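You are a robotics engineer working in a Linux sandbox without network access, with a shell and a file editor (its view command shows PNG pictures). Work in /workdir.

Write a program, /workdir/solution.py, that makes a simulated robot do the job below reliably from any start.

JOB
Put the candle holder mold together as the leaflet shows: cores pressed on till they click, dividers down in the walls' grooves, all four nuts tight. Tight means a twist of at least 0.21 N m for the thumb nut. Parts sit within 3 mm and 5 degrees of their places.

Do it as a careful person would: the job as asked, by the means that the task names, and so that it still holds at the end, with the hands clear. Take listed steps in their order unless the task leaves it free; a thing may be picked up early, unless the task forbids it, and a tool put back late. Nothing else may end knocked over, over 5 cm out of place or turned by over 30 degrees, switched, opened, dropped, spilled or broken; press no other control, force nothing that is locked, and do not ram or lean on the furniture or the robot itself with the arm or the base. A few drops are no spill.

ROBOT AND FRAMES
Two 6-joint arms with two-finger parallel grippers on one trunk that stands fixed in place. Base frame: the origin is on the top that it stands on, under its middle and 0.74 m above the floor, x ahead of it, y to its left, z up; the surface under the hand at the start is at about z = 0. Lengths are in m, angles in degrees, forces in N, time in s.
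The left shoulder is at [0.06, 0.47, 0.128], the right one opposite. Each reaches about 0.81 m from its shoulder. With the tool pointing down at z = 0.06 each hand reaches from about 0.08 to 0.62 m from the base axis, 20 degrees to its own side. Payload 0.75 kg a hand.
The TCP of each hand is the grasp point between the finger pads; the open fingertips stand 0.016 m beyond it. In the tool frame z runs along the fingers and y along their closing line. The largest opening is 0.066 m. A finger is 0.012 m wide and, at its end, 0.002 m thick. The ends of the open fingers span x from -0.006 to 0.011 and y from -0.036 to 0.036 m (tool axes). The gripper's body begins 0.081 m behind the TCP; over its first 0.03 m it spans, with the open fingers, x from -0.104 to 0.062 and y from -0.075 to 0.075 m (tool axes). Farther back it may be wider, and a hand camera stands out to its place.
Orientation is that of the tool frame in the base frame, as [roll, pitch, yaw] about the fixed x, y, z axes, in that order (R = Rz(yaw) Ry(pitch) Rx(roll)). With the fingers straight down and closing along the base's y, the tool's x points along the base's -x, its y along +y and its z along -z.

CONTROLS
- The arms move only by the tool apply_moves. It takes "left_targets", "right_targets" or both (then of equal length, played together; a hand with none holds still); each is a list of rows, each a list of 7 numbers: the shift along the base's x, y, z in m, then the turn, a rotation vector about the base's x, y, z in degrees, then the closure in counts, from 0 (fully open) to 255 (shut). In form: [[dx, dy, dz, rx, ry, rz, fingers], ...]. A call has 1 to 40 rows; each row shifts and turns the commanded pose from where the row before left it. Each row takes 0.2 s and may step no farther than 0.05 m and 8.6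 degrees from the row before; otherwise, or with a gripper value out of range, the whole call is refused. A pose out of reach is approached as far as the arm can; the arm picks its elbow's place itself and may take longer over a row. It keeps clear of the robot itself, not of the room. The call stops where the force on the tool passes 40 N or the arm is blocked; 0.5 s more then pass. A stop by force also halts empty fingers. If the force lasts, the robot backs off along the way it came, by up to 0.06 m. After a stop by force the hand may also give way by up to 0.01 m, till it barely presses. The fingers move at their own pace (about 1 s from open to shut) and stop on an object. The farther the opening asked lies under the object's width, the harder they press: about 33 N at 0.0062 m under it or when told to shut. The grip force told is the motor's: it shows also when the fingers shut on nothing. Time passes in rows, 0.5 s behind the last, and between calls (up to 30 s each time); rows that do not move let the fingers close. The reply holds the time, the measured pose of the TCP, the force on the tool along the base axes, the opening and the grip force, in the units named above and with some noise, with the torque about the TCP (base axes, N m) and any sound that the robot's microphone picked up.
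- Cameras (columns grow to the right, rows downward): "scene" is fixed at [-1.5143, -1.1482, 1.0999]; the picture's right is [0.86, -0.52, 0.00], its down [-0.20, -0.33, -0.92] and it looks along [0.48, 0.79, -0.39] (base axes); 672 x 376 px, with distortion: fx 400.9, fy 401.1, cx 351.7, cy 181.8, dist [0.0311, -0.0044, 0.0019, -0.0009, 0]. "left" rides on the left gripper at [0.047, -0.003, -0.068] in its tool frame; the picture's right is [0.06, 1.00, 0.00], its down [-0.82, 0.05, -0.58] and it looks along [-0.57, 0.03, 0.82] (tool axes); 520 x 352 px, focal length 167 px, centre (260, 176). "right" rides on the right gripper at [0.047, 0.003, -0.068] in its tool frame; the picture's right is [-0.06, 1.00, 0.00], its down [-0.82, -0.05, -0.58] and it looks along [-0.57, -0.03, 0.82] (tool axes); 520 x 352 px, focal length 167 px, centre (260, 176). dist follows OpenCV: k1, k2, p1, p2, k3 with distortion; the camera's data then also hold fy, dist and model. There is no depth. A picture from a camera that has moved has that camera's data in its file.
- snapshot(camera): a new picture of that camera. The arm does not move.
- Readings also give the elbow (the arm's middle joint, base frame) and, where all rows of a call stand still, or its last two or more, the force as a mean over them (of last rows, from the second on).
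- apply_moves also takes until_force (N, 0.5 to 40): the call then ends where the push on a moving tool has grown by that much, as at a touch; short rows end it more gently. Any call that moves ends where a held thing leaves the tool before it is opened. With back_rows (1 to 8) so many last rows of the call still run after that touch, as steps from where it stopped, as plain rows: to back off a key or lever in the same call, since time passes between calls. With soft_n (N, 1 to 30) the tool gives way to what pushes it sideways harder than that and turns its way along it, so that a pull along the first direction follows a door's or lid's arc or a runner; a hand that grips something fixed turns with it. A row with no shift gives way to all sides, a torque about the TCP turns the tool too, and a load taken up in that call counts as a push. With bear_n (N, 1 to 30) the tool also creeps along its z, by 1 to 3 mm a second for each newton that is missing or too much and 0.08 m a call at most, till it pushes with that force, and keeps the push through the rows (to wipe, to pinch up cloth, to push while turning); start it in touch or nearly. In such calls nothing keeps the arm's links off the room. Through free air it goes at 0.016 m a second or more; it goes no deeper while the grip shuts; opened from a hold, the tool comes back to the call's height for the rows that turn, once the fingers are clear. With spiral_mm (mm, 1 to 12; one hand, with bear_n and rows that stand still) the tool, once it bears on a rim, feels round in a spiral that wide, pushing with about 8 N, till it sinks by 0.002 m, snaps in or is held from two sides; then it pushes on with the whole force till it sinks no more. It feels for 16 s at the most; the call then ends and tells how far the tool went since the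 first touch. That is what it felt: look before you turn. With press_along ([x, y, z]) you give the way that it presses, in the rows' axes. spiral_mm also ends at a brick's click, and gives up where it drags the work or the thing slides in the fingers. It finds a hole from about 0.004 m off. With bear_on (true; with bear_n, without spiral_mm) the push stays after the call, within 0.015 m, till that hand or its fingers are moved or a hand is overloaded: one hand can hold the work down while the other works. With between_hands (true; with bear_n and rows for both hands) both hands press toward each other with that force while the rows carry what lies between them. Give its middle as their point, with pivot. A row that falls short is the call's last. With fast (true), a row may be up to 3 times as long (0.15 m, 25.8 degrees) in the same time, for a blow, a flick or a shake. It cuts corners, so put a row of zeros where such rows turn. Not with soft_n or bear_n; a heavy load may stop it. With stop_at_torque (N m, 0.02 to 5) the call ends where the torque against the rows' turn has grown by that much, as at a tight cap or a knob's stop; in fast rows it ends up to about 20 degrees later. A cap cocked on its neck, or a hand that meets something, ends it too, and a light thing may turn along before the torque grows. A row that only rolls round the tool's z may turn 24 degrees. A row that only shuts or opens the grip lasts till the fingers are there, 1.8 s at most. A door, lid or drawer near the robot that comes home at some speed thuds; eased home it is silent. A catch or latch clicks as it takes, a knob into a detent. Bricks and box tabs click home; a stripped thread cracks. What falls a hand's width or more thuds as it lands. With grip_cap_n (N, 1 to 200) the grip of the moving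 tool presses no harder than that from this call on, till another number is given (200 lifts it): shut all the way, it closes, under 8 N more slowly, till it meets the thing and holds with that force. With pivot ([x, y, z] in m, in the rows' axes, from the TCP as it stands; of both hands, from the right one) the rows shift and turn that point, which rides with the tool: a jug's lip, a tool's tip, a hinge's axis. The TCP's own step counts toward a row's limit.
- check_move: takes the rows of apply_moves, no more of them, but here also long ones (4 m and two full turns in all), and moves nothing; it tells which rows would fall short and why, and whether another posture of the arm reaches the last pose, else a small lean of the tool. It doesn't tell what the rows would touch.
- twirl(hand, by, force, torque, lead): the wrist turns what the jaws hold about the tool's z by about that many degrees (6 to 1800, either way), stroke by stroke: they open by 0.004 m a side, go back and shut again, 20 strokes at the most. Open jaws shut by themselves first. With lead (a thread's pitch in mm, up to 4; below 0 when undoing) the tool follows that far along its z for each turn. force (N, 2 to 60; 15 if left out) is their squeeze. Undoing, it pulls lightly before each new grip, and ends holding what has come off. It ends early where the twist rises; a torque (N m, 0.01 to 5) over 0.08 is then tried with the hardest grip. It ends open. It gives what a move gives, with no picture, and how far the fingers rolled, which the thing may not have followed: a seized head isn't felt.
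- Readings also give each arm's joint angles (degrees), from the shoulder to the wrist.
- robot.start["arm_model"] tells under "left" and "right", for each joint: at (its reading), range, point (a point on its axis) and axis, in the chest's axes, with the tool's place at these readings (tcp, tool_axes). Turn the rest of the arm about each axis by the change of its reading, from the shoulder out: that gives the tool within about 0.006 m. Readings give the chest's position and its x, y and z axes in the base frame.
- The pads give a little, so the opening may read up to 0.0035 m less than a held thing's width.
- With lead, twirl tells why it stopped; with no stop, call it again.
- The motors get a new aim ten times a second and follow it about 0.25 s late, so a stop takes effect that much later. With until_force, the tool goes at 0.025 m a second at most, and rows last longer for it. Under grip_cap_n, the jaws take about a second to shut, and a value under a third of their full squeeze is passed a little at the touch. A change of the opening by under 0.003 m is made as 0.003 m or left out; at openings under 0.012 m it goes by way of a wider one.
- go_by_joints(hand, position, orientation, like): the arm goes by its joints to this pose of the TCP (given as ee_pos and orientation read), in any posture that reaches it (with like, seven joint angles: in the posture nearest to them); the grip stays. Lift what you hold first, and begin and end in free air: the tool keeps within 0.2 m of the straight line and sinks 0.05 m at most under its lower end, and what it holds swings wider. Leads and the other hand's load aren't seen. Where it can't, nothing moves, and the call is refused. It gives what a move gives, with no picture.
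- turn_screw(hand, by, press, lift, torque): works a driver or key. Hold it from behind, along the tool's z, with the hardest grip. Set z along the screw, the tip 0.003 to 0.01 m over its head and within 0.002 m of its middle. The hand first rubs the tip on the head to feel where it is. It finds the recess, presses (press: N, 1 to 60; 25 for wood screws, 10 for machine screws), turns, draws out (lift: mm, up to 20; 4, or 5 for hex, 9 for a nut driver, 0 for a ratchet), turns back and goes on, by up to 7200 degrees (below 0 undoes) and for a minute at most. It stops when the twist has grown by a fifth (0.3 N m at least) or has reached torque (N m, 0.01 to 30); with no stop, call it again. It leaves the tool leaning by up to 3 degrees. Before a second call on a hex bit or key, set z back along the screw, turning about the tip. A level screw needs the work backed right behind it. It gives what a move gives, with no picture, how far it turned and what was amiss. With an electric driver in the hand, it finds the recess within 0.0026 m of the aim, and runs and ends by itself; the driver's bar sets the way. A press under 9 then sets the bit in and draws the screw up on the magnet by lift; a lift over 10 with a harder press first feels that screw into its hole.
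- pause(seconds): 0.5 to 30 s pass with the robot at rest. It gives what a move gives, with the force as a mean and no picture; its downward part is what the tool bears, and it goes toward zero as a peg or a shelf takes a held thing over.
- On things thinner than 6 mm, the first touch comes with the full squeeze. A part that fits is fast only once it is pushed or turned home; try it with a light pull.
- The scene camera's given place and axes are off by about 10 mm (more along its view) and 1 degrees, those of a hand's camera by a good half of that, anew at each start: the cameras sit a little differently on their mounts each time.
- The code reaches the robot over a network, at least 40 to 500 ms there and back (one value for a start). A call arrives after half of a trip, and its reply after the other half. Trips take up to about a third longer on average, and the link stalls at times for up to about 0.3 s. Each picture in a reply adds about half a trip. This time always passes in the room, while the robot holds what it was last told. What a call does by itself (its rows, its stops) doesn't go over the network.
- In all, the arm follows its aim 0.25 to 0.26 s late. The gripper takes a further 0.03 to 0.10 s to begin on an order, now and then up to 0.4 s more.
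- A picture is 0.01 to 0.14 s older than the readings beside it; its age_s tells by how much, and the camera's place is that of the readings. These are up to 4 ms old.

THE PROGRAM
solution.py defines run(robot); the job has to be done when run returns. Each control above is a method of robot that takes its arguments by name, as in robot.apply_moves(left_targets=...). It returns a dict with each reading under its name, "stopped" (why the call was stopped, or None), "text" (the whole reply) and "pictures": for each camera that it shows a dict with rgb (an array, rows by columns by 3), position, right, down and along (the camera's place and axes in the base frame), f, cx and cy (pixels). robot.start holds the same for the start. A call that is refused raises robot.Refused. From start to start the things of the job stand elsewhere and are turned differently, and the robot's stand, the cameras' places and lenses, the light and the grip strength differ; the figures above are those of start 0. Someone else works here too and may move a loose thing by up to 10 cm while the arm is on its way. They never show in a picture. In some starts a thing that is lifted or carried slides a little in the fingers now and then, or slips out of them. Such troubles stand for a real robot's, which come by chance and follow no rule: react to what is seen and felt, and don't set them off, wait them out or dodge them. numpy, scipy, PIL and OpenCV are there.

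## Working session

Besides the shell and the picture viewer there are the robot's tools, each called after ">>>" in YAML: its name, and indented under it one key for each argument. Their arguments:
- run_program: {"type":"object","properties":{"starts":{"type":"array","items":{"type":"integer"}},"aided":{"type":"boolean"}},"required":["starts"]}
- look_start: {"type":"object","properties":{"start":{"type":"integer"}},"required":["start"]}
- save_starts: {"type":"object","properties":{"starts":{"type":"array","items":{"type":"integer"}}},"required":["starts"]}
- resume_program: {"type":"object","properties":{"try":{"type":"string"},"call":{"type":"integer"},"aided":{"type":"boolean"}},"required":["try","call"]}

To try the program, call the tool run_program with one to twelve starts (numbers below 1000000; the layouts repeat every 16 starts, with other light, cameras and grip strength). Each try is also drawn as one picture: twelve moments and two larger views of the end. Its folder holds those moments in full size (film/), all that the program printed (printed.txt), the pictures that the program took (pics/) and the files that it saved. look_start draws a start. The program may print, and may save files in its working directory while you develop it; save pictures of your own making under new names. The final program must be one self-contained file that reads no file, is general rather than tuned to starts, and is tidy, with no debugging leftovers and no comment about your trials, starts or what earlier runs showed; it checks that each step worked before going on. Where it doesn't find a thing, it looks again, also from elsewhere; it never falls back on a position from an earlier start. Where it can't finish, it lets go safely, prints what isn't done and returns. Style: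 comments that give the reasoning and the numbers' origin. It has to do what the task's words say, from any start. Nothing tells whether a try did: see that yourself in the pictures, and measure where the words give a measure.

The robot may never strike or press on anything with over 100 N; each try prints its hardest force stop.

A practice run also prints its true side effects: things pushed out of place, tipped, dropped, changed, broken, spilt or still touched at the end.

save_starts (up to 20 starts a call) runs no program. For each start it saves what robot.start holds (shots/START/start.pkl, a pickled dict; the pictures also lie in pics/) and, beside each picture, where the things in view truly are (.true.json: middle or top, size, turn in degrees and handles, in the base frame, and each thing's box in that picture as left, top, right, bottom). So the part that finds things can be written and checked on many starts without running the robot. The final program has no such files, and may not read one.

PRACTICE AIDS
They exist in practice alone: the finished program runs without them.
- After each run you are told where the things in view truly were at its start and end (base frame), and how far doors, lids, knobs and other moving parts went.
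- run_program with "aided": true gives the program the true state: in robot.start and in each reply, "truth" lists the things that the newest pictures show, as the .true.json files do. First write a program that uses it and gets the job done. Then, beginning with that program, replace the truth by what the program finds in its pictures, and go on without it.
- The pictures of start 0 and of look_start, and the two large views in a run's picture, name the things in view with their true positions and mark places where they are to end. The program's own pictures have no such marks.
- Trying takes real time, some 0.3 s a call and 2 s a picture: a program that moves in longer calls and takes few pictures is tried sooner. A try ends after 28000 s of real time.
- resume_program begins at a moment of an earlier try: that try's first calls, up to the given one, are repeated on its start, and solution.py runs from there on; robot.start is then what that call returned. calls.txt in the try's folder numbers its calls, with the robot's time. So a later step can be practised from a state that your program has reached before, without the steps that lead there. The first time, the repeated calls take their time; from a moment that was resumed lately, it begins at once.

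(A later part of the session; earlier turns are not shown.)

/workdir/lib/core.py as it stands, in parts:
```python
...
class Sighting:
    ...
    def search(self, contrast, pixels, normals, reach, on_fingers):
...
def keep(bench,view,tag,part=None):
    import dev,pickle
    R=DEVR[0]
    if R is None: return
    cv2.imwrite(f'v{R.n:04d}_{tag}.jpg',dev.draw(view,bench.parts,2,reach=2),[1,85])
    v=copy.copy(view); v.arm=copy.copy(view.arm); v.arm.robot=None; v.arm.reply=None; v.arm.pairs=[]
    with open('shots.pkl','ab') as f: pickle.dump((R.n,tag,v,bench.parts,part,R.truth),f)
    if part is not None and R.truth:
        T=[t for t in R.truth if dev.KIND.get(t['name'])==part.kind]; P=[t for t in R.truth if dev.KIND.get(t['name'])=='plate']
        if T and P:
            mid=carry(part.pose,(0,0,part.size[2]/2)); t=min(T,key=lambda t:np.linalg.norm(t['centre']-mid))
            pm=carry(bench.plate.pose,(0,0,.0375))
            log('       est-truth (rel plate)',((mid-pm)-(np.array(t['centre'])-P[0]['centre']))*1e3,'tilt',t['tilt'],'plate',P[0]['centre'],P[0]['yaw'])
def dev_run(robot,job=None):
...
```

>>> run_program:
  starts: [68,69,70,71,72,73,74,75]
  aided: true

```text
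start 68: the program ran to its end; ended at 1059 s after 517 calls; force stops 0; side effects: none; picture: runs/027_start68/film.png
truly, at the start (base frame, m): mold base plate middle [0.226, 0.068, 0.038], turned -11.0 degrees; grooved mold wall middle [0.332, 0.239, 0.02], turned -159.0 degrees; grooved mold wall middle [0.452, 0.377, 0.02], turned -169.0 degrees; mold divider middle [0.271, -0.205, 0.026], turned -90.0 degrees; mold divider middle [0.307, -0.205, 0.026], turned -90.0 degrees; mold divider middle [0.343, -0.205, 0.026], turned -90.0 degrees; mold divider middle [0.379, -0.205, 0.026], turned -90.0 degrees; round mold core middle [0.42, -0.149, 0.009], turned 88.0 degrees; round mold core middle [0.476, 0.093, 0.009], turned 35.0 degrees; round mold core middle [0.242, -0.118, 0.009], turned 0.0 degrees; thumb nut middle [0.141, -0.24, 0.007], turned 79.0 degrees; thumb nut middle [0.514, -0.233, 0.007], turned -30.0 degrees; thumb nut middle [0.399, -0.308, 0.007], turned -117.0 degrees; thumb nut middle [0.408, -0.401, 0.007], turned -21.0 degrees; leaflet middle [0.64, 0.028, 0.133], turned -92.0 degrees; large mixing cup middle [0.62, -0.44, 0.054], turned 131.0 degrees
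truly, at the end (base frame, m): mold base plate middle [0.226, 0.068, 0.038], turned -11.0 degrees; grooved mold wall middle [0.217, 0.026, 0.037], turned -11.0 degrees; grooved mold wall middle [0.234, 0.11, 0.037], turned 169.0 degrees; mold divider middle [0.26, 0.06, 0.037], turned -101.0 degrees; mold divider middle [0.124, 0.088, 0.037], turned -101.0 degrees; mold divider middle [0.327, 0.048, 0.037], turned -101.0 degrees; mold divider middle [0.192, 0.074, 0.037], turned 79.0 degrees; round mold core middle [0.42, -0.149, 0.009], turned 88.0 degrees; round mold core middle [0.476, 0.093, 0.009], turned 35.0 degrees; round mold core middle [0.242, -0.118, 0.009], turned 0.0 degrees; thumb nut middle [0.141, -0.24, 0.007], turned 79.0 degrees; thumb nut middle [0.514, -0.233, 0.007], turned -30.0 degrees; thumb nut middle [0.399, -0.308, 0.007], turned -117.0 degrees; thumb nut middle [0.408, -0.401, 0.007], turned -21.0 degrees; poured mosaic piece middle [0.26, 0.504, 0.008], turned -120.0 degrees; poured mosaic piece middle [0.366, 0.506, 0.008], turned -75.0 degrees
The mold is together, and all four nuts are tight.

start 69: the program ran to its end; ended at 968 s after 427 calls; force stops 0; side effects: none; picture: runs/027_start69/film.png
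truly, at the start (base frame, m): mold base plate middle [0.33, -0.01, 0.038], turned -91.0 degrees; grooved mold wall middle [0.358, 0.218, 0.02], turned -177.0 degrees; grooved mold wall middle [0.413, 0.314, 0.02], turned -174.0 degrees; mold divider middle [0.271, -0.255, 0.026], turned -90.0 degrees; mold divider middle [0.307, -0.255, 0.026], turned -90.0 degrees; mold divider middle [0.343, -0.255, 0.026], turned -90.0 degrees; mold divider middle [0.379, -0.255, 0.026], turned -90.0 degrees; round mold core middle [0.469, 0.078, 0.009], turned 5.0 degrees; round mold core middle [0.476, 0.012, 0.009], turned -31.0 degrees; round mold core middle [0.484, 0.154, 0.009], turned -160.0 degrees; thumb nut middle [0.33, -0.365, 0.007], turned -37.0 degrees; thumb nut middle [0.47, -0.227, 0.007], turned -17.0 degrees; thumb nut middle [0.418, -0.395, 0.007], turned 80.0 degrees; thumb nut middle [0.185, -0.058, 0.007], turned 51.0 degrees; leaflet middle [0.638, -0.059, 0.133], turned -91.0 degrees; large mixing cup middle [0.62, -0.49, 0.054], turned 131.0 degrees
truly, at the end (base frame, m): mold base plate middle [0.33, -0.009, 0.038], turned -91.0 degrees; grooved mold wall middle [0.372, -0.009, 0.037], turned 90.0 degrees; grooved mold wall middle [0.288, -0.009, 0.037], turned -91.0 degrees; mold divider middle [0.271, -0.255, 0.026], turned -90.0 degrees; mold divider middle [0.307, -0.255, 0.026], turned -90.0 degrees; mold divider middle [0.343, -0.255, 0.026], turned -90.0 degrees; mold divider middle [0.379, -0.255, 0.026], turned -90.0 degrees; round mold core middle [0.331, 0.06, 0.026], turned 116.0 degrees; round mold core middle [0.329, -0.078, 0.026], turned -105.0 degrees; round mold core middle [0.33, -0.009, 0.026], turned 69.0 degrees; thumb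 nut middle [0.371, -0.133, 0.071], turned 24.0 degrees; thumb nut middle [0.374, 0.115, 0.071], turned 27.0 degrees; thumb nut middle [0.289, 0.116, 0.071], turned -78.0 degrees; thumb nut middle [0.286, -0.132, 0.071], turned 73.0 degrees; poured mosaic piece middle [0.26, 0.454, 0.008], turned -120.0 degrees; poured mosaic piece middle [0.366, 0.456, 0.008], turned -75.0 degrees
The mold is together, and all four nuts are tight.

start 70: the program ran to its end; ended at 1624 s after 656 calls; force stops 0; side effects: none; picture: runs/027_start70/film.png
truly, at the start (base frame, m): mold base plate middle [0.321, 0.018, 0.038], turned -83.0 degrees; grooved mold wall middle [0.394, 0.21, 0.02], turned -177.0 degrees; grooved mold wall middle [0.388, 0.304, 0.02], turned 8.0 degrees; mold divider middle [0.271, -0.255, 0.026], turned -90.0 degrees; mold divider middle [0.307, -0.255, 0.026], turned -90.0 degrees; mold divider middle [0.343, -0.255, 0.026], turned -90.0 degrees; mold divider middle [0.379, -0.255, 0.026], turned -90.0 degrees; round mold core middle [0.446, 0.116, 0.009], turned -32.0 degrees; round mold core middle [0.53, -0.33, 0.009], turned 150.0 degrees; round mold core middle [0.463, -0.033, 0.009], turned 114.0 degrees; thumb nut middle [0.093, -0.186, 0.007], turned -155.0 degrees; thumb nut middle [0.443, -0.167, 0.007], turned 114.0 degrees; thumb nut middle [0.198, -0.073, 0.007], turned 87.0 degrees; thumb nut middle [0.269, -0.457, 0.007], turned -40.0 degrees; large mixing cup middle [0.62, -0.49, 0.054], turned 131.0 degrees; large mixing cup middle [0.67, -0.41, 0.054], turned -86.0 degrees
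truly, at the end (base frame, m): mold base plate middle [0.321, 0.018, 0.038], turned -83.0 degrees; grooved mold wall middle [0.363, 0.023, 0.037], turned 96.0 degrees; grooved mold wall middle [0.278, 0.014, 0.037], turned -84.0 degrees; mold divider middle [0.271, -0.255, 0.026], turned -90.0 degrees; mold divider middle [0.307, -0.255, 0.026], turned -90.0 degrees; mold divider middle [0.343, -0.255, 0.026], turned -90.0 degrees; mold divider middle [0.379, -0.255, 0.026], turned -90.0 degrees; round mold core middle [0.313, 0.087, 0.026], turned -33.0 degrees; round mold core middle [0.329, -0.051, 0.026], turned -107.0 degrees; round mold core middle [0.321, 0.018, 0.026], turned -161.0 degrees; thumb nut middle [0.378, -0.1, 0.071], turned -138.0 degrees; thumb nut middle [0.349, 0.146, 0.071], turned 68.0 degrees; thumb nut middle [0.265, 0.136, 0.071], turned -120.0 degrees; thumb nut middle [0.293, -0.11, 0.071], turned 52.0 degrees; poured mosaic piece middle [0.26, 0.454, 0.008], turned -120.0 degrees; poured mosaic piece middle [0.366, 0.456, 0.008], turned -75.0 degrees
The mold is together, and all four nuts are tight.

start 71: the program ran to its end; ended at 1428 s after 628 calls; force stops 1, the hardest at 44 N; side effects: none; picture: runs/027_start71/film.png
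truly, at the start (base frame, m): mold base plate middle [0.364, -0.036, 0.038], turned -99.0 degrees; grooved mold wall middle [0.231, 0.154, 0.02], turned -2.0 degrees; grooved mold wall middle [0.525, 0.297, 0.02], turned -169.0 degrees; mold divider middle [0.271, -0.255, 0.026], turned -90.0 degrees; mold divider middle [0.307, -0.255, 0.026], turned -90.0 degrees; mold divider middle [0.343, -0.255, 0.026], turned -90.0 degrees; mold divider middle [0.379, -0.255, 0.026], turned -90.0 degrees; round mold core middle [0.214, -0.099, 0.009], turned -179.0 degrees; round mold core middle [0.498, 0.21, 0.009], turned -63.0 degrees; round mold core middle [0.106, -0.089, 0.009], turned 163.0 degrees; thumb nut middle [0.493, 0.094, 0.007], turned 158.0 degrees; thumb nut middle [0.486, -0.219, 0.007], turned 45.0 degrees; thumb nut middle [0.166, -0.365, 0.007], turned 138.0 degrees; thumb nut middle [0.357, -0.386, 0.007], turned 121.0 degrees; poured mosaic piece middle [0.366, 0.456, 0.008], turned -75.0 degrees; poured mosaic piece middle [0.463, 0.456, 0.008], turned -140.0 degrees
truly, at the end (base frame, m): mold base plate middle [0.362, -0.033, 0.038], turned -98.0 degrees; grooved mold wall middle [0.32, -0.026, 0.037], turned -98.0 degrees; grooved mold wall middle [0.405, -0.039, 0.037], turned 82.0 degrees; mold divider middle [0.378, 0.07, 0.037], turned -9.0 degrees; mold divider middle [0.359, -0.068, 0.037], turned -8.0 degrees; mold divider middle [0.368, 0.001, 0.037], turned -8.0 degrees; mold divider middle [0.346, -0.136, 0.037], turned 172.0 degrees; round mold core middle [0.214, -0.099, 0.009], turned -179.0 degrees; round mold core middle [0.498, 0.21, 0.009], turned -63.0 degrees; round mold core middle [0.106, -0.089, 0.009], turned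 163.0 degrees; thumb nut middle [0.493, 0.094, 0.007], turned 158.0 degrees; thumb nut middle [0.486, -0.219, 0.007], turned 45.0 degrees; thumb nut middle [0.166, -0.365, 0.007], turned 138.0 degrees; thumb nut middle [0.357, -0.386, 0.007], turned 121.0 degrees; poured mosaic piece middle [0.26, 0.454, 0.008], turned -120.0 degrees; poured mosaic piece middle [0.366, 0.456, 0.008], turned -75.0 degrees
The mold is together, and all four nuts are tight.

start 72: the program ran to its end; ended at 1749 s after 750 calls; force stops 0; side effects: none; picture: runs/027_start72/film.png
truly, at the start (base frame, m): mold base plate middle [0.19, 0.069, 0.038], turned -90.0 degrees; grooved mold wall middle [0.458, 0.238, 0.02], turned 0.0 degrees; grooved mold wall middle [0.251, 0.317, 0.02], turned -166.0 degrees; mold divider middle [0.221, -0.205, 0.026], turned -90.0 degrees; mold divider middle [0.257, -0.205, 0.026], turned -90.0 degrees; mold divider middle [0.293, -0.205, 0.026], turned -90.0 degrees; mold divider middle [0.329, -0.205, 0.026], turned -90.0 degrees; round mold core middle [0.376, -0.015, 0.009], turned -74.0 degrees; round mold core middle [0.145, -0.174, 0.009], turned 143.0 degrees; round mold core middle [0.378, 0.052, 0.009], turned -79.0 degrees; thumb nut middle [0.36, -0.116, 0.007], turned 68.0 degrees; thumb nut middle [0.384, -0.253, 0.007], turned -163.0 degrees; thumb nut middle [0.325, -0.296, 0.007], turned 44.0 degrees; thumb nut middle [0.401, -0.171, 0.007], turned -120.0 degrees; leaflet middle [0.569, -0.021, 0.133], turned -94.0 degrees; large mixing cup middle [0.57, -0.44, 0.054], turned 131.0 degrees
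truly, at the end (base frame, m): mold base plate middle [0.19, 0.069, 0.038], turned -90.0 degrees; grooved mold wall middle [0.147, 0.07, 0.037], turned -90.0 degrees; grooved mold wall middle [0.232, 0.07, 0.037], turned 90.0 degrees; mold divider middle [0.221, -0.205, 0.026], turned -90.0 degrees; mold divider middle [0.257, -0.205, 0.026], turned -90.0 degrees; mold divider middle [0.293, -0.205, 0.026], turned -90.0 degrees; mold divider middle [0.329, -0.205, 0.026], turned -90.0 degrees; round mold core middle [0.19, 0.069, 0.026], turned 155.0 degrees; round mold core middle [0.19, 0.0, 0.026], turned 142.0 degrees; round mold core middle [0.189, 0.138, 0.026], turned -81.0 degrees; thumb nut middle [0.233, -0.054, 0.071], turned 127.0 degrees; thumb nut middle [0.232, 0.194, 0.071], turned -127.0 degrees; thumb nut middle [0.148, -0.055, 0.071], turned 95.0 degrees; thumb nut middle [0.147, 0.193, 0.071], turned 115.0 degrees; poured mosaic piece middle [0.316, 0.506, 0.008], turned -75.0 degrees; poured mosaic piece middle [0.413, 0.506, 0.008], turned -140.0 degrees
The mold is together, and all four nuts are tight.

start 73: the program ran to its end; ended at 2955 s after 1111 calls; force stops 1, the hardest at 40 N; side effects: none; picture: runs/027_start73/film.png
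truly, at the start (base frame, m): mold base plate middle [0.319, -0.002, 0.038], turned -84.0 degrees; grooved mold wall middle [0.287, 0.289, 0.02], turned -180.0 degrees; grooved mold wall middle [0.369, 0.391, 0.02], turned 178.0 degrees; mold divider middle [0.221, -0.205, 0.026], turned -90.0 degrees; mold divider middle [0.257, -0.205, 0.026], turned -90.0 degrees; mold divider middle [0.293, -0.205, 0.026], turned -90.0 degrees; mold divider middle [0.329, -0.205, 0.026], turned -90.0 degrees; round mold core middle [0.433, 0.225, 0.009], turned -140.0 degrees; round mold core middle [0.393, -0.219, 0.009], turned 148.0 degrees; round mold core middle [0.442, -0.104, 0.009], turned 46.0 degrees; thumb nut middle [0.292, -0.351, 0.007], turned 90.0 degrees; thumb nut middle [0.1, -0.076, 0.007], turned 176.0 degrees; thumb nut middle [0.147, -0.304, 0.007], turned 68.0 degrees; thumb nut middle [0.4, -0.309, 0.007], turned -26.0 degrees; leaflet middle [0.584, 0.03, 0.133], turned -90.0 degrees; large mixing cup middle [0.57, -0.44, 0.054], turned 131.0 degrees
truly, at the end (base frame, m): mold base plate middle [0.323, 0.014, 0.038], turned -89.0 degrees; grooved mold wall middle [0.366, 0.015, 0.037], turned 91.0 degrees; grooved mold wall middle [0.28, 0.014, 0.037], turned -89.0 degrees; mold divider middle [0.324, -0.021, 0.037], turned -179.0 degrees; mold divider middle [0.326, -0.088, 0.043], turned -179.0 degrees; mold divider middle [0.322, 0.117, 0.037], turned -179.0 degrees; mold divider middle [0.33, -0.094, 0.02], turned -78.0 degrees; round mold core middle [0.433, 0.225, 0.009], turned -140.0 degrees; round mold core middle [0.393, -0.219, 0.009], turned 148.0 degrees; round mold core middle [0.442, -0.104, 0.009], turned 46.0 degrees; thumb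 nut middle [0.292, -0.351, 0.007], turned 90.0 degrees; thumb nut middle [0.1, -0.076, 0.007], turned 176.0 degrees; thumb nut middle [0.147, -0.304, 0.007], turned 68.0 degrees; thumb nut middle [0.4, -0.309, 0.007], turned -26.0 degrees; poured mosaic piece middle [0.21, 0.504, 0.008], turned -120.0 degrees; poured mosaic piece middle [0.316, 0.506, 0.008], turned -75.0 degrees
Not done: 2 divider(s) not fitted.  Last trouble: no divider is in sight that a hand could bring to its place.

start 74: the program ran to its end; ended at 1500 s after 644 calls; force stops 0; side effects: none; picture: runs/027_start74/film.png
truly, at the start (base frame, m): mold base plate middle [0.306, 0.067, 0.038], turned -85.0 degrees; grooved mold wall middle [0.35, 0.276, 0.02], turned -176.0 degrees; grooved mold wall middle [0.314, 0.349, 0.02], turned -170.0 degrees; mold divider middle [0.221, -0.205, 0.026], turned -90.0 degrees; mold divider middle [0.257, -0.205, 0.026], turned -90.0 degrees; mold divider middle [0.293, -0.205, 0.026], turned -90.0 degrees; mold divider middle [0.329, -0.205, 0.026], turned -90.0 degrees; round mold core middle [0.425, 0.168, 0.009], turned -99.0 degrees; round mold core middle [0.426, -0.128, 0.009], turned -151.0 degrees; round mold core middle [0.44, -0.335, 0.009], turned -104.0 degrees; thumb nut middle [0.327, -0.123, 0.007], turned -122.0 degrees; thumb nut middle [0.45, -0.222, 0.007], turned -74.0 degrees; thumb nut middle [0.431, 0.079, 0.007], turned 165.0 degrees; thumb nut middle [0.377, -0.311, 0.007], turned 177.0 degrees; leaflet middle [0.584, 0.03, 0.133], turned -90.0 degrees; large mixing cup middle [0.57, -0.44, 0.054], turned 131.0 degrees
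truly, at the end (base frame, m): mold base plate middle [0.305, 0.067, 0.038], turned -85.0 degrees; grooved mold wall middle [0.263, 0.063, 0.037], turned -85.0 degrees; grooved mold wall middle [0.348, 0.07, 0.037], turned 95.0 degrees; mold divider middle [0.221, -0.205, 0.026], turned -90.0 degrees; mold divider middle [0.257, -0.205, 0.026], turned -90.0 degrees; mold divider middle [0.293, -0.205, 0.026], turned -90.0 degrees; mold divider middle [0.329, -0.205, 0.026], turned -90.0 degrees; round mold core middle [0.305, 0.067, 0.026], turned -68.0 degrees; round mold core middle [0.3, 0.136, 0.026], turned 170.0 degrees; round mold core middle [0.311, -0.002, 0.026], turned 175.0 degrees; thumb nut middle [0.357, -0.053, 0.071], turned -107.0 degrees; thumb nut middle [0.338, 0.194, 0.071], turned -169.0 degrees; thumb nut middle [0.253, 0.187, 0.071], turned -139.0 degrees; thumb nut middle [0.273, -0.06, 0.071], turned -100.0 degrees; poured mosaic piece middle [0.316, 0.506, 0.008], turned -75.0 degrees; poured mosaic piece middle [0.413, 0.506, 0.008], turned -140.0 degrees
The mold is together, and all four nuts are tight.

start 75: the program ran to its end; ended at 2069 s after 781 calls; force stops 0; side effects: none; picture: runs/027_start75/film.png
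truly, at the start (base frame, m): mold base plate middle [0.31, 0.082, 0.038], turned 96.0 degrees; grooved mold wall middle [0.414, 0.112, 0.02], turned 90.0 degrees; grooved mold wall middle [0.207, 0.287, 0.02], turned -172.0 degrees; mold divider middle [0.221, -0.205, 0.026], turned -90.0 degrees; mold divider middle [0.257, -0.205, 0.026], turned -90.0 degrees; mold divider middle [0.293, -0.205, 0.026], turned -90.0 degrees; mold divider middle [0.329, -0.205, 0.026], turned -90.0 degrees; round mold core middle [0.299, 0.389, 0.009], turned 120.0 degrees; round mold core middle [0.165, -0.006, 0.009], turned 136.0 degrees; round mold core middle [0.368, -0.147, 0.009], turned 1.0 degrees; thumb nut middle [0.064, -0.122, 0.007], turned 139.0 degrees; thumb nut middle [0.454, -0.167, 0.007], turned -131.0 degrees; thumb nut middle [0.335, -0.305, 0.007], turned 114.0 degrees; thumb nut middle [0.164, -0.238, 0.007], turned 172.0 degrees; large mixing cup middle [0.57, -0.44, 0.054], turned 131.0 degrees; large mixing cup middle [0.62, -0.36, 0.054], turned -86.0 degrees
truly, at the end (base frame, m): mold base plate middle [0.31, 0.082, 0.038], turned 96.0 degrees; grooved mold wall middle [0.353, 0.086, 0.037], turned 96.0 degrees; grooved mold wall middle [0.267, 0.077, 0.037], turned -84.0 degrees; mold divider middle [0.322, -0.021, 0.037], turned 6.0 degrees; mold divider middle [0.3, 0.185, 0.037], turned 6.0 degrees; mold divider middle [0.308, 0.115, 0.037], turned 6.0 degrees; mold divider middle [0.317, 0.042, 0.025], turned 91.0 degrees; round mold core middle [0.299, 0.389, 0.009], turned 120.0 degrees; round mold core middle [0.165, -0.006, 0.009], turned 136.0 degrees; round mold core middle [0.368, -0.147, 0.009], turned 1.0 degrees; thumb nut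 middle [0.064, -0.122, 0.007], turned 139.0 degrees; thumb nut middle [0.454, -0.167, 0.007], turned -131.0 degrees; thumb nut middle [0.335, -0.305, 0.007], turned 114.0 degrees; thumb nut middle [0.164, -0.238, 0.007], turned 172.0 degrees; poured mosaic piece middle [0.21, 0.504, 0.008], turned -120.0 degrees; poured mosaic piece middle [0.316, 0.506, 0.008], turned -75.0 degrees
Not done: 1 divider(s) not fitted.  Last trouble: no divider is in sight that a hand could bring to its place.
```

```bash
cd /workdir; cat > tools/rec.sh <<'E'
#!/bin/sh
# what happened after each slip
for r in "$@"; do echo "== $r"; grep -E "SLIP|TROUBLE|TRUE|fallen |handover|shove |FLIPPED|relay|Trace|Error" $r/log.txt | grep -vE "TROUBLE slipped|TRUE wall.*tilt 180" | sed -E 's/ +/ /g; s/array//g; s/^\[([0-9]+)\]/\1/; s/\.[0-9]+([], ])/\1/3g; s/plan [a-z]+ (left|right) handover.*/HO/; s/TROUBLE/T:/' | cut -c1-95 | awk '/SLIP/{printf "\n"} {k=substr($0,index($0," ")); if(k!=p || k==" HO") printf "%s | ",$0; p=k} END{print ""}' | cut -c1-${W:-700}; done
E
sed -i 's/; s\/\\.\[0-9\]+(\[\], \])\/\\1\/3g//' tools/rec.sh; W=420 sh tools/rec.sh runs/027_start69 runs/027_start70 runs/027_start72 runs/027_start74 | head -30
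```

```text
== runs/027_start69
264 T: the nut is not where it was | 309 fallen nut (True, ([225.72, -5.73, 15.6 ]), 5, -90) | 309 TRUE nut [0.227, -0.005, 0.015] tilt 90 yaw 90.0 | 315 HO | 352 FLIPPED nut | 358 HO | 370 HO | 
== runs/027_start70

116 SLIP core turned 2 [190. 3. -0.] | 143 TRUE core [0.19, 0.001, 0.009] tilt 180 yaw -47.0 | 146 FLIPPED core True | 153 HO | 164 HO | 343 T: the nut is not where it was | 388 fallen nut (True, ([197.07, -19.91, 15.47]), 3, -74) | 388 TRUE nut [0.197, -0.022, 0.015] tilt 90 yaw -74.0 | 395 HO | 433 FLIPPED nut | 439 HO | 451 HO | 
516 SLIP nut turned 1 [193. -7. 0.] | 553 fallen nut (True, ([192.17, -6.28, 15.16]), 1, -75) | 553 TRUE nut [0.192, -0.008, 0.015] tilt 90 yaw -75.0 | 560 HO | 600 FLIPPED nut | 606 HO | 617 HO | 
== runs/027_start72

111 SLIP core turned 2 [332. 69. -0.] | 138 TRUE core [0.332, 0.071, 0.009] tilt 180 yaw -32.0 | 141 FLIPPED core True | 148 HO | 160 HO | 
229 SLIP core turned 1 [327. 35. -0.] | 264 fallen core (True, ([327.28, 35.17, 19.7 ]), 1, -60) | 264 TRUE core [0.327, 0.037, 0.02] tilt 90 yaw -60.0 | 270 HO | 294 FLIPPED core True | 300 HO | 312 HO | 
485 SLIP nut turned 2 [332. -33. -0.] | 512 TRUE nut [0.333, -0.032, 0.007] tilt 180 yaw -109.0 | 530 FLIPPED nut | 536 HO | 547 HO | 611 T: the nut does not stand where it was put | 646 fallen nut (True, ([325.58, 42.3 , 15.16]), 2, -60) | 646 TRUE nut [0.326, 0.044, 0.015] tilt 90 yaw -60.0 | 652 HO | 692 FLIPPED nut | 699 HO | 711 HO | 
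== runs/027_start74

110 SLIP core turned 2 [193. 2. 0.] | 137 TRUE core [0.192, 0.001, 0.009] tilt 180 yaw 12.0 | 140 FLIPPED core True | 147 HO | 158 HO | 209 T: the right arm stopped: stopped in row 5 (right hand): the held thing left the tool; the  | 
379 SLIP nut turned 2 [190. -1. 0.] | 406 TRUE nut [0.19, -0.003, 0.007] tilt 180 yaw -38.0 | 423 FLIPPED nut | 429 HO | 440 HO | 
505 SLIP nut turned 1 [193. -5. 0.] | 542 fallen nut (True, ([192.87, -5.16, 14.85]), 1, -75) | 542 TRUE nut [0.192, -0.006, 0.015] tilt 90 yaw 105.0 | 549 HO | 588 FLIPPED nut | 594 HO | 605 HO | 
```

```bash
cd /workdir && W=900 sh tools/rec.sh runs/027_start68 runs/027_start71 runs/027_start73 runs/027_start75 | head -20
```

```text
== runs/027_start68

111 SLIP divider 8 of 34 [ 384. -199. 95.] | 201 T: the divider does not go into its place | 246 fallen divider (False, ([118.12, -65.65, 19.89]), 2, 90) | 246 TRUE divider [0.111, -0.065, 0.02] tilt 0 yaw -91.0 | 
277 SLIP divider 7 of 36 [ 386. -198. 96.] | 318 fallen divider (True, ([ 373.61, -195.6 , 21.3 ]), 2, 90) | 318 TRUE divider [0.26, 0.06, 0.037] tilt 0 yaw -101.0 | 318 TRUE divider [0.341, -0.205, 0.026] tilt 10 yaw -90.0 | 318 TRUE divider [0.365, -0.197, 0.021] tilt 90 yaw -90.0 | 
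346 SLIP divider 18 of 32 [269. -61. 97.] | 387 fallen divider (True, ([279.91, -61.04, 3.79]), 1, -94) | 398 fallen divider (True, ([ 373.83, -195.77, 22.39]), 4, 90) | 398 TRUE divider [0.26, 0.06, 0.037] tilt 0 yaw -101.0 | 398 TRUE divider [0.273, -0.062, 0.003] tilt 90 yaw -95.0 | 398 TRUE divider [0.365, -0.197, 0.021] tilt 90 yaw -90.0 | 405 HO | 435 HO | 
== runs/027_start71
53 T: the wall is not where it was | 
142 SLIP divider 13 of 29 [ 299. -215. 98.] | 183 fallen divider (True, ([ 334.62, -192.35, 15.19]), 22, 15) | 183 TRUE divider [0.332, -0.194, 0.014] tilt 108 yaw 15.0 | 
211 SLIP divider 11 of 29 [ 349. -215. 96.] | 252 fallen divider (True, ([ 334.83, -192.42, 14.69]), 22, 15) | 263 fallen divider (False, ([ 306.29, -259.36, 24.67]), 6, 91) | 263 TRUE divider [0.332, -0.194, 0.014] tilt 108 yaw 15.0 | 263 TRUE divider [0.305, -0.261, 0.026] tilt 10 yaw -90.0 | 263 TRUE divider [0.332, -0.278, 0.031] tilt 41 yaw -89.0 | 266 T: the divider is not where it was | 303 fallen divider (True, ([ 334.91, -275.78, 31.21]), 50, -88) | 314 fallen divider (True, ([ 334.88, -192.51, 14.72]), 21, 15) | 314 TRUE divider [0.332, -0.194, 0.014] tilt 108 yaw 15.0 | 314 TRUE divider [0.305, -0.261, 0.026] tilt 10 yaw -90.0 | 314 TRUE divider [0.332, -0.278, 0.031] tilt 41 yaw -89.0 | 335 plan shove divider ('right', ([ 299.75, -276.73, 45.71]), ([ 416.27, -273.6 , 45.71])) | 339 T: the right arm stopped: stopped in row 17 (right hand): the force on the tool passed its  | 3
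502 SLIP divider 5 of 58 [275. 31. 185.] | 543 fallen divider (True, ([216.72, 76.11, 3.38]), 2, 143) | 543 TRUE divider [0.216, 0.075, 0.003] tilt 90 yaw -38.0 | 549 HO | 
== runs/027_start73
53 T: the wall is not where it was | 
136 SLIP divider 20 of 27 [ 333. -124. 99.] | 177 fallen divider (True, ([ 337.92, -140.51, 21.63]), 6, 112) | 177 TRUE divider [0.336, -0.139, 0.021] tilt 90 yaw -68.0 | 210 T: the divider has not stayed in its place | 247 fallen divider (True, ([ 338.25, -141.35, 21.77]), 5, 112) | 258 fallen divider (False, ([ 333.66, -104.02, 43.06]), 5, 6) | 258 TRUE divider [0.332, -0.104, 0.043] tilt 0 yaw -174.0 | 258 TRUE divider [0.336, -0.139, 0.021] tilt 90 yaw -67.0 | 
286 SLIP divider 16 of 27 [ 317. -152. 97.] | 327 fallen divider (True, ([ 344.76, -138.58, 21.04]), 2, -66) | 338 fallen divider None | 338 TRUE divider [0.324, -0.036, 0.037] tilt 0 yaw -173.0 | 338 TRUE divider [0.312, -0.163, 0.025] tilt 88 yaw -141.0 | 338 TRUE divider [0.343, -0.137, 0.021] tilt 90 yaw -66.0 | 366 T: the divider has not stayed in its place | 403 fallen divider (False, ([ 333.7 , -103.36, 43.09]), 7, 6) | 414 fallen divider (True, ([ 311.11, -165.94, 25.02]), 6, -153) | 425 fallen divider (True, ([ 345.13, -138.88, 21.57]), 4, 114) | 425 TRUE divider [0.324, -0.036, 0.037] tilt 0 yaw -174.0 | 425 TRUE divider [0.332, -0.104, 0.043] tilt 0 yaw -174.0 | 425 TRUE divider [0.309, -0.164, 0.024] tilt 89 yaw -153.0 | 425 TRUE divider [0.343, -0.137, 0.021] tilt 90 yaw -66.0 | 449 T: the divider has not stayed in its place | 486 fallen divider (True, ([ 308.32, -167.09, 24
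== runs/027_start75

104 SLIP divider 8 of 27 [ 223. -196. 96.] | 145 fallen divider (True, ([ 193.41, -146.73, 3.53]), 1, 55) | 145 TRUE divider [0.197, -0.149, 0.003] tilt 90 yaw -125.0 | 153 HO | 
202 SLIP divider 21 of 29 [311. -2. 97.] | 244 fallen nut (False, ([ 60.85, -120.21, 7.95]), 2, 1) | 252 fallen divider (True, ([313.93, 45.66, 25.34]), 8, -89) | 252 TRUE divider [0.319, 0.041, 0.025] tilt 90 yaw 91.0 | 252 TRUE nut [0.064, -0.122, 0.007] tilt 0 yaw 139.0 | 357 T: the divider does not go into its place | 402 fallen divider (True, ([312.19, 46.27, 25.9 ]), 8, -89) | 402 TRUE divider [0.317, 0.042, 0.025] tilt 90 yaw 91.0 | 
431 SLIP divider 9 of 29 [ 292. -181. 97.] | 472 fallen divider (True, ([ 289.07, -177.65, 20.99]), 4, 88) | 483 fallen divider (True, ([312.33, 46.02, 25.38]), 8, -89) | 483 TRUE divider [0.292, -0.181, 0.021] tilt 90 yaw -92.0 | 483 TRUE divider [0.317, 0.042, 0.025] tilt 90 yaw 91.0 | 490 HO | 534 plan shove divider None | 534 T: no divider is in sight that a hand could bring to its place | 571 fallen nut (False, ([ 60.81, -120.18, 7.9 ]), 3, -2) | 583 fallen divider (True, ([312.19, 46.27, 25.99]), 8, -89) | 583 TRUE divider [0.317, 0.042, 0.025] tilt 90 yaw 91.0 | 583 TRUE nut [0.064, -0.122, 0.007] tilt 0 yaw 139.0 | 583 plan shove divider None | 583 T: no divider is in sight that a hand could bring to its place | 620 fallen divider (True, ([312.21, 46.16, 26.14]), 8, -89) | 620 TRUE divider [0.317, 0.042, 0.025] tilt 90 yaw 91.0 | 620 plan shove divider None | 620 T: no divider is
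```

```bash
cd /workdir && awk -F'[][]' '$2>=196 && $2<=212' runs/027_start74/log.txt | grep -E "plan|shut|TROUBLE|inhand" | cut -c1-170 | head -8; awk -F'[][]' '$2>=139 && $2<=201' runs/027_start68/log.txt | grep -E "plan|landed|seen|sunk|est-truth" | sed -E 's/ +/ /g; s/plate \[.*//; s/est-truth \(rel plate\)/e/; s/landed divider/L/' | cut -c1-70 | tr '\n' ' ' | cut -c1-2300
```

```text
[208]    shut right tcp [ 442.38 -331.39   18.8 ] err [-0.43  0.35  1.19] F [-0.2  0.4  0.2] op 38.6 t 512.1
[209] TROUBLE the right arm stopped: stopped in row 5 (right hand): the held thing left the tool; the commanded pose is now the measured one
[142] plan divider right direct 1.2 from [ 279.3 -204.24] to [103.5 0. [151] e [ 0.37 -0.46 -0.12] tilt 0  [153] e [ 0.29 -0.69 0.21] tilt 0  [154] L 0 aim [0. 0.] at [4.07 3. ] 0.2 [155] e [ 0.38 -0.24 0.58] tilt 1  [155] seen [3.45 3.66] 1.2 [158] e [ 0.16 -0.21 -0.1 ] tilt 1  [159] L 1 aim [-0.9 -0.9] at [0.29 2.18] 0.3 [160] e [-0.23 -0.44 1.26] tilt 0  [160] seen [-1.18 2.5 ] 1.7 [163] e [ 0.13 -0.08 0.22] tilt 1  [164] L 2 aim [-0.54 -1.2 ] at [-1.44 1.11] -1.7 [165] e [-0.29 0.48 0.82] tilt 0  [165] seen [-1.87 1.36] -1.0 [168] e [-0.08 0.22 -0.88] tilt 1  [169] L 3 aim [-0.21 -1.28] at [1.41 2.2 ] 0.0 [170] e [-0.02 0.11 0.98] tilt 0  [170] seen [0.72 2.52] 1.4 [173] e [ 0.12 0.03 -0.49] tilt 0  [174] L 4 aim [-0.53 -1.64] at [-0.49 2.21] -0.7 [175] e [ 0.02 -0.59 0.05] tilt 1  [175] seen [-1.24 2.23] -0.8 [178] e [ 0.4 1.06 -0.85] tilt 1  [179] L 5 aim [ 0.34 -0.96] at [-1.5 1.11] -2.1 [180] e [0.28 0.31 0.74] tilt 1  [180] seen [-2.02 0.78] -1.1 [183] e [ 1.53 0.84 -1.73] tilt 1  [184] L 6 aim [-0.69 -1.15] at [0.08 2.35] -1.2 [185] e [-0.21 -0.33 0.44] tilt 0  [185] seen [-0.84 3.46] 0.7 [188] e [ 0.83 -0.03 0.07] tilt 0  [189]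 L 7 aim [ 0.57 -1.95] at [-1.54 0.28] -2.3 [190] e [1.53 0.49 0.02] tilt 0  [190] seen [-1.45 -0.44] -1.9 [193] e [ 0.86 0.23 -1.18] tilt 0  [194] L 8 aim [ 0.19 -0.64] at [-0.87 1.3 ] -2.3 [195] e [ 0.94 -0.59 0.83] tilt 0  [195] seen [-1.72 1.12] -1.0 [198] e [ 1.09 -0.53 -0.62] tilt 1  [199] L 9 aim [ 0.04 -2.1 ] at [-0.84 0.32] -0.9 [200] e [-0.39 -0.8 1.29] tilt 0  [200] seen [-1.06 1.56] 0.6 
```

```bash
cd /workdir && cat > tools/t_land.py <<'E'
import re,glob,sys,numpy as np
np.set_printoptions(precision=2,suppress=True)
def seqs(pats):
    S=[]
    for pat in pats:
      for f in sorted(glob.glob(f'/workdir/runs/{pat}/log.txt')):
        for l in open(f):
            m=re.search(r'landed (\w+) (\d+) aim \[(.*?)\] at \[(.*?)\] (\S+)',l)
            if m:
                if m[2]=='0': S.append((f.split('/')[-2],m[1],[]))
                S[-1][2].append([*map(float,m[3].split()),*map(float,m[4].split()),float(m[5])])
            m=re.search(r'seen \[(.*?)\] (\S+)',l)
            if m and S and len(S[-1][2][-1])==5: S[-1][2][-1]+=[*map(float,m[1].split()),float(m[2])]
    return [(r,k,np.array([a for a in A if len(a)==8])) for r,k,A in S]
if __name__=='__main__':
    S=seqs(sys.argv[1:])
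    for kind in ('core','wall','divider','nut'):
        K=[A for r,k,A in S if k==kind and len(A)]; print(kind,len(K),'attempts',np.bincount([len(A) for A in K]))
        for name,col in (('at',2),('seen',5)):
            out=[]
            for n in (1,2,3,4):
                X=[];Y=[]
                for A in K:
                    e=A[:,col:col+2]-A[:,:2]
                    for i in ([n] if n<4 else range(4,len(A))):
                        if len(A)>i: X+=list(e[:i].mean(0)); Y+=list(e[i])
                X,Y=np.array(X),np.array(Y)
                if len(X)>5: g=X@Y/(X@X); out.append(f'n{n}({len(X)//2}) g {g:.2f} rms {Y.std():.2f}->{(Y-g*X).std():.2f}')
            print('   ',name,' | '.join(out))
E
python3 tools/t_land.py '020_*' '021_*' '027_*'
```

```text
core 81 attempts [ 0 48 16  1  0  0  1  0  0  0 14  0  0  0  0  0  1]
    at n1(33) g 0.45 rms 1.42->1.00 | n2(17) g 0.77 rms 1.74->0.82 | n3(16) g 0.82 rms 1.60->0.56 | n4(98) g 0.82 rms 1.50->0.76
    seen n1(33) g 0.49 rms 1.42->0.96 | n2(17) g 0.78 rms 1.73->0.82 | n3(16) g 0.81 rms 1.59->0.60 | n4(98) g 0.81 rms 1.48->0.78
wall 46 attempts [ 0 43  3]
    at n1(3) g 0.58 rms 0.72->0.54
    seen n1(3) g 0.77 rms 0.71->0.45
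divider 79 attempts [ 0 59 11  3  1  0  1  0  1  0  2  0  1]
    at n1(20) g 0.32 rms 1.18->1.05 | n2(9) g 0.26 rms 1.12->1.00 | n3(6) g 1.28 rms 1.80->0.82 | n4(26) g 0.63 rms 1.52->1.28
    seen n1(20) g 0.30 rms 1.22->1.06 | n2(9) g 0.37 rms 1.31->1.16 | n3(6) g 1.16 rms 1.73->0.88 | n4(26) g 0.77 rms 1.66->1.33
nut 81 attempts [ 0 65 10  1  1  1  0  0  2  1]
    at n1(16) g 0.22 rms 1.01->0.94 | n2(6) g 0.42 rms 0.73->0.45 | n3(5) g 0.04 rms 0.55->0.55 | n4(14) g 1.23 rms 1.34->1.13
    seen n1(16) g 0.27 rms 1.07->0.97 | n2(6) g 0.43 rms 0.80->0.52 | n3(5) g 0.03 rms 0.54->0.54 | n4(14) g 1.19 rms 1.36->1.10
```

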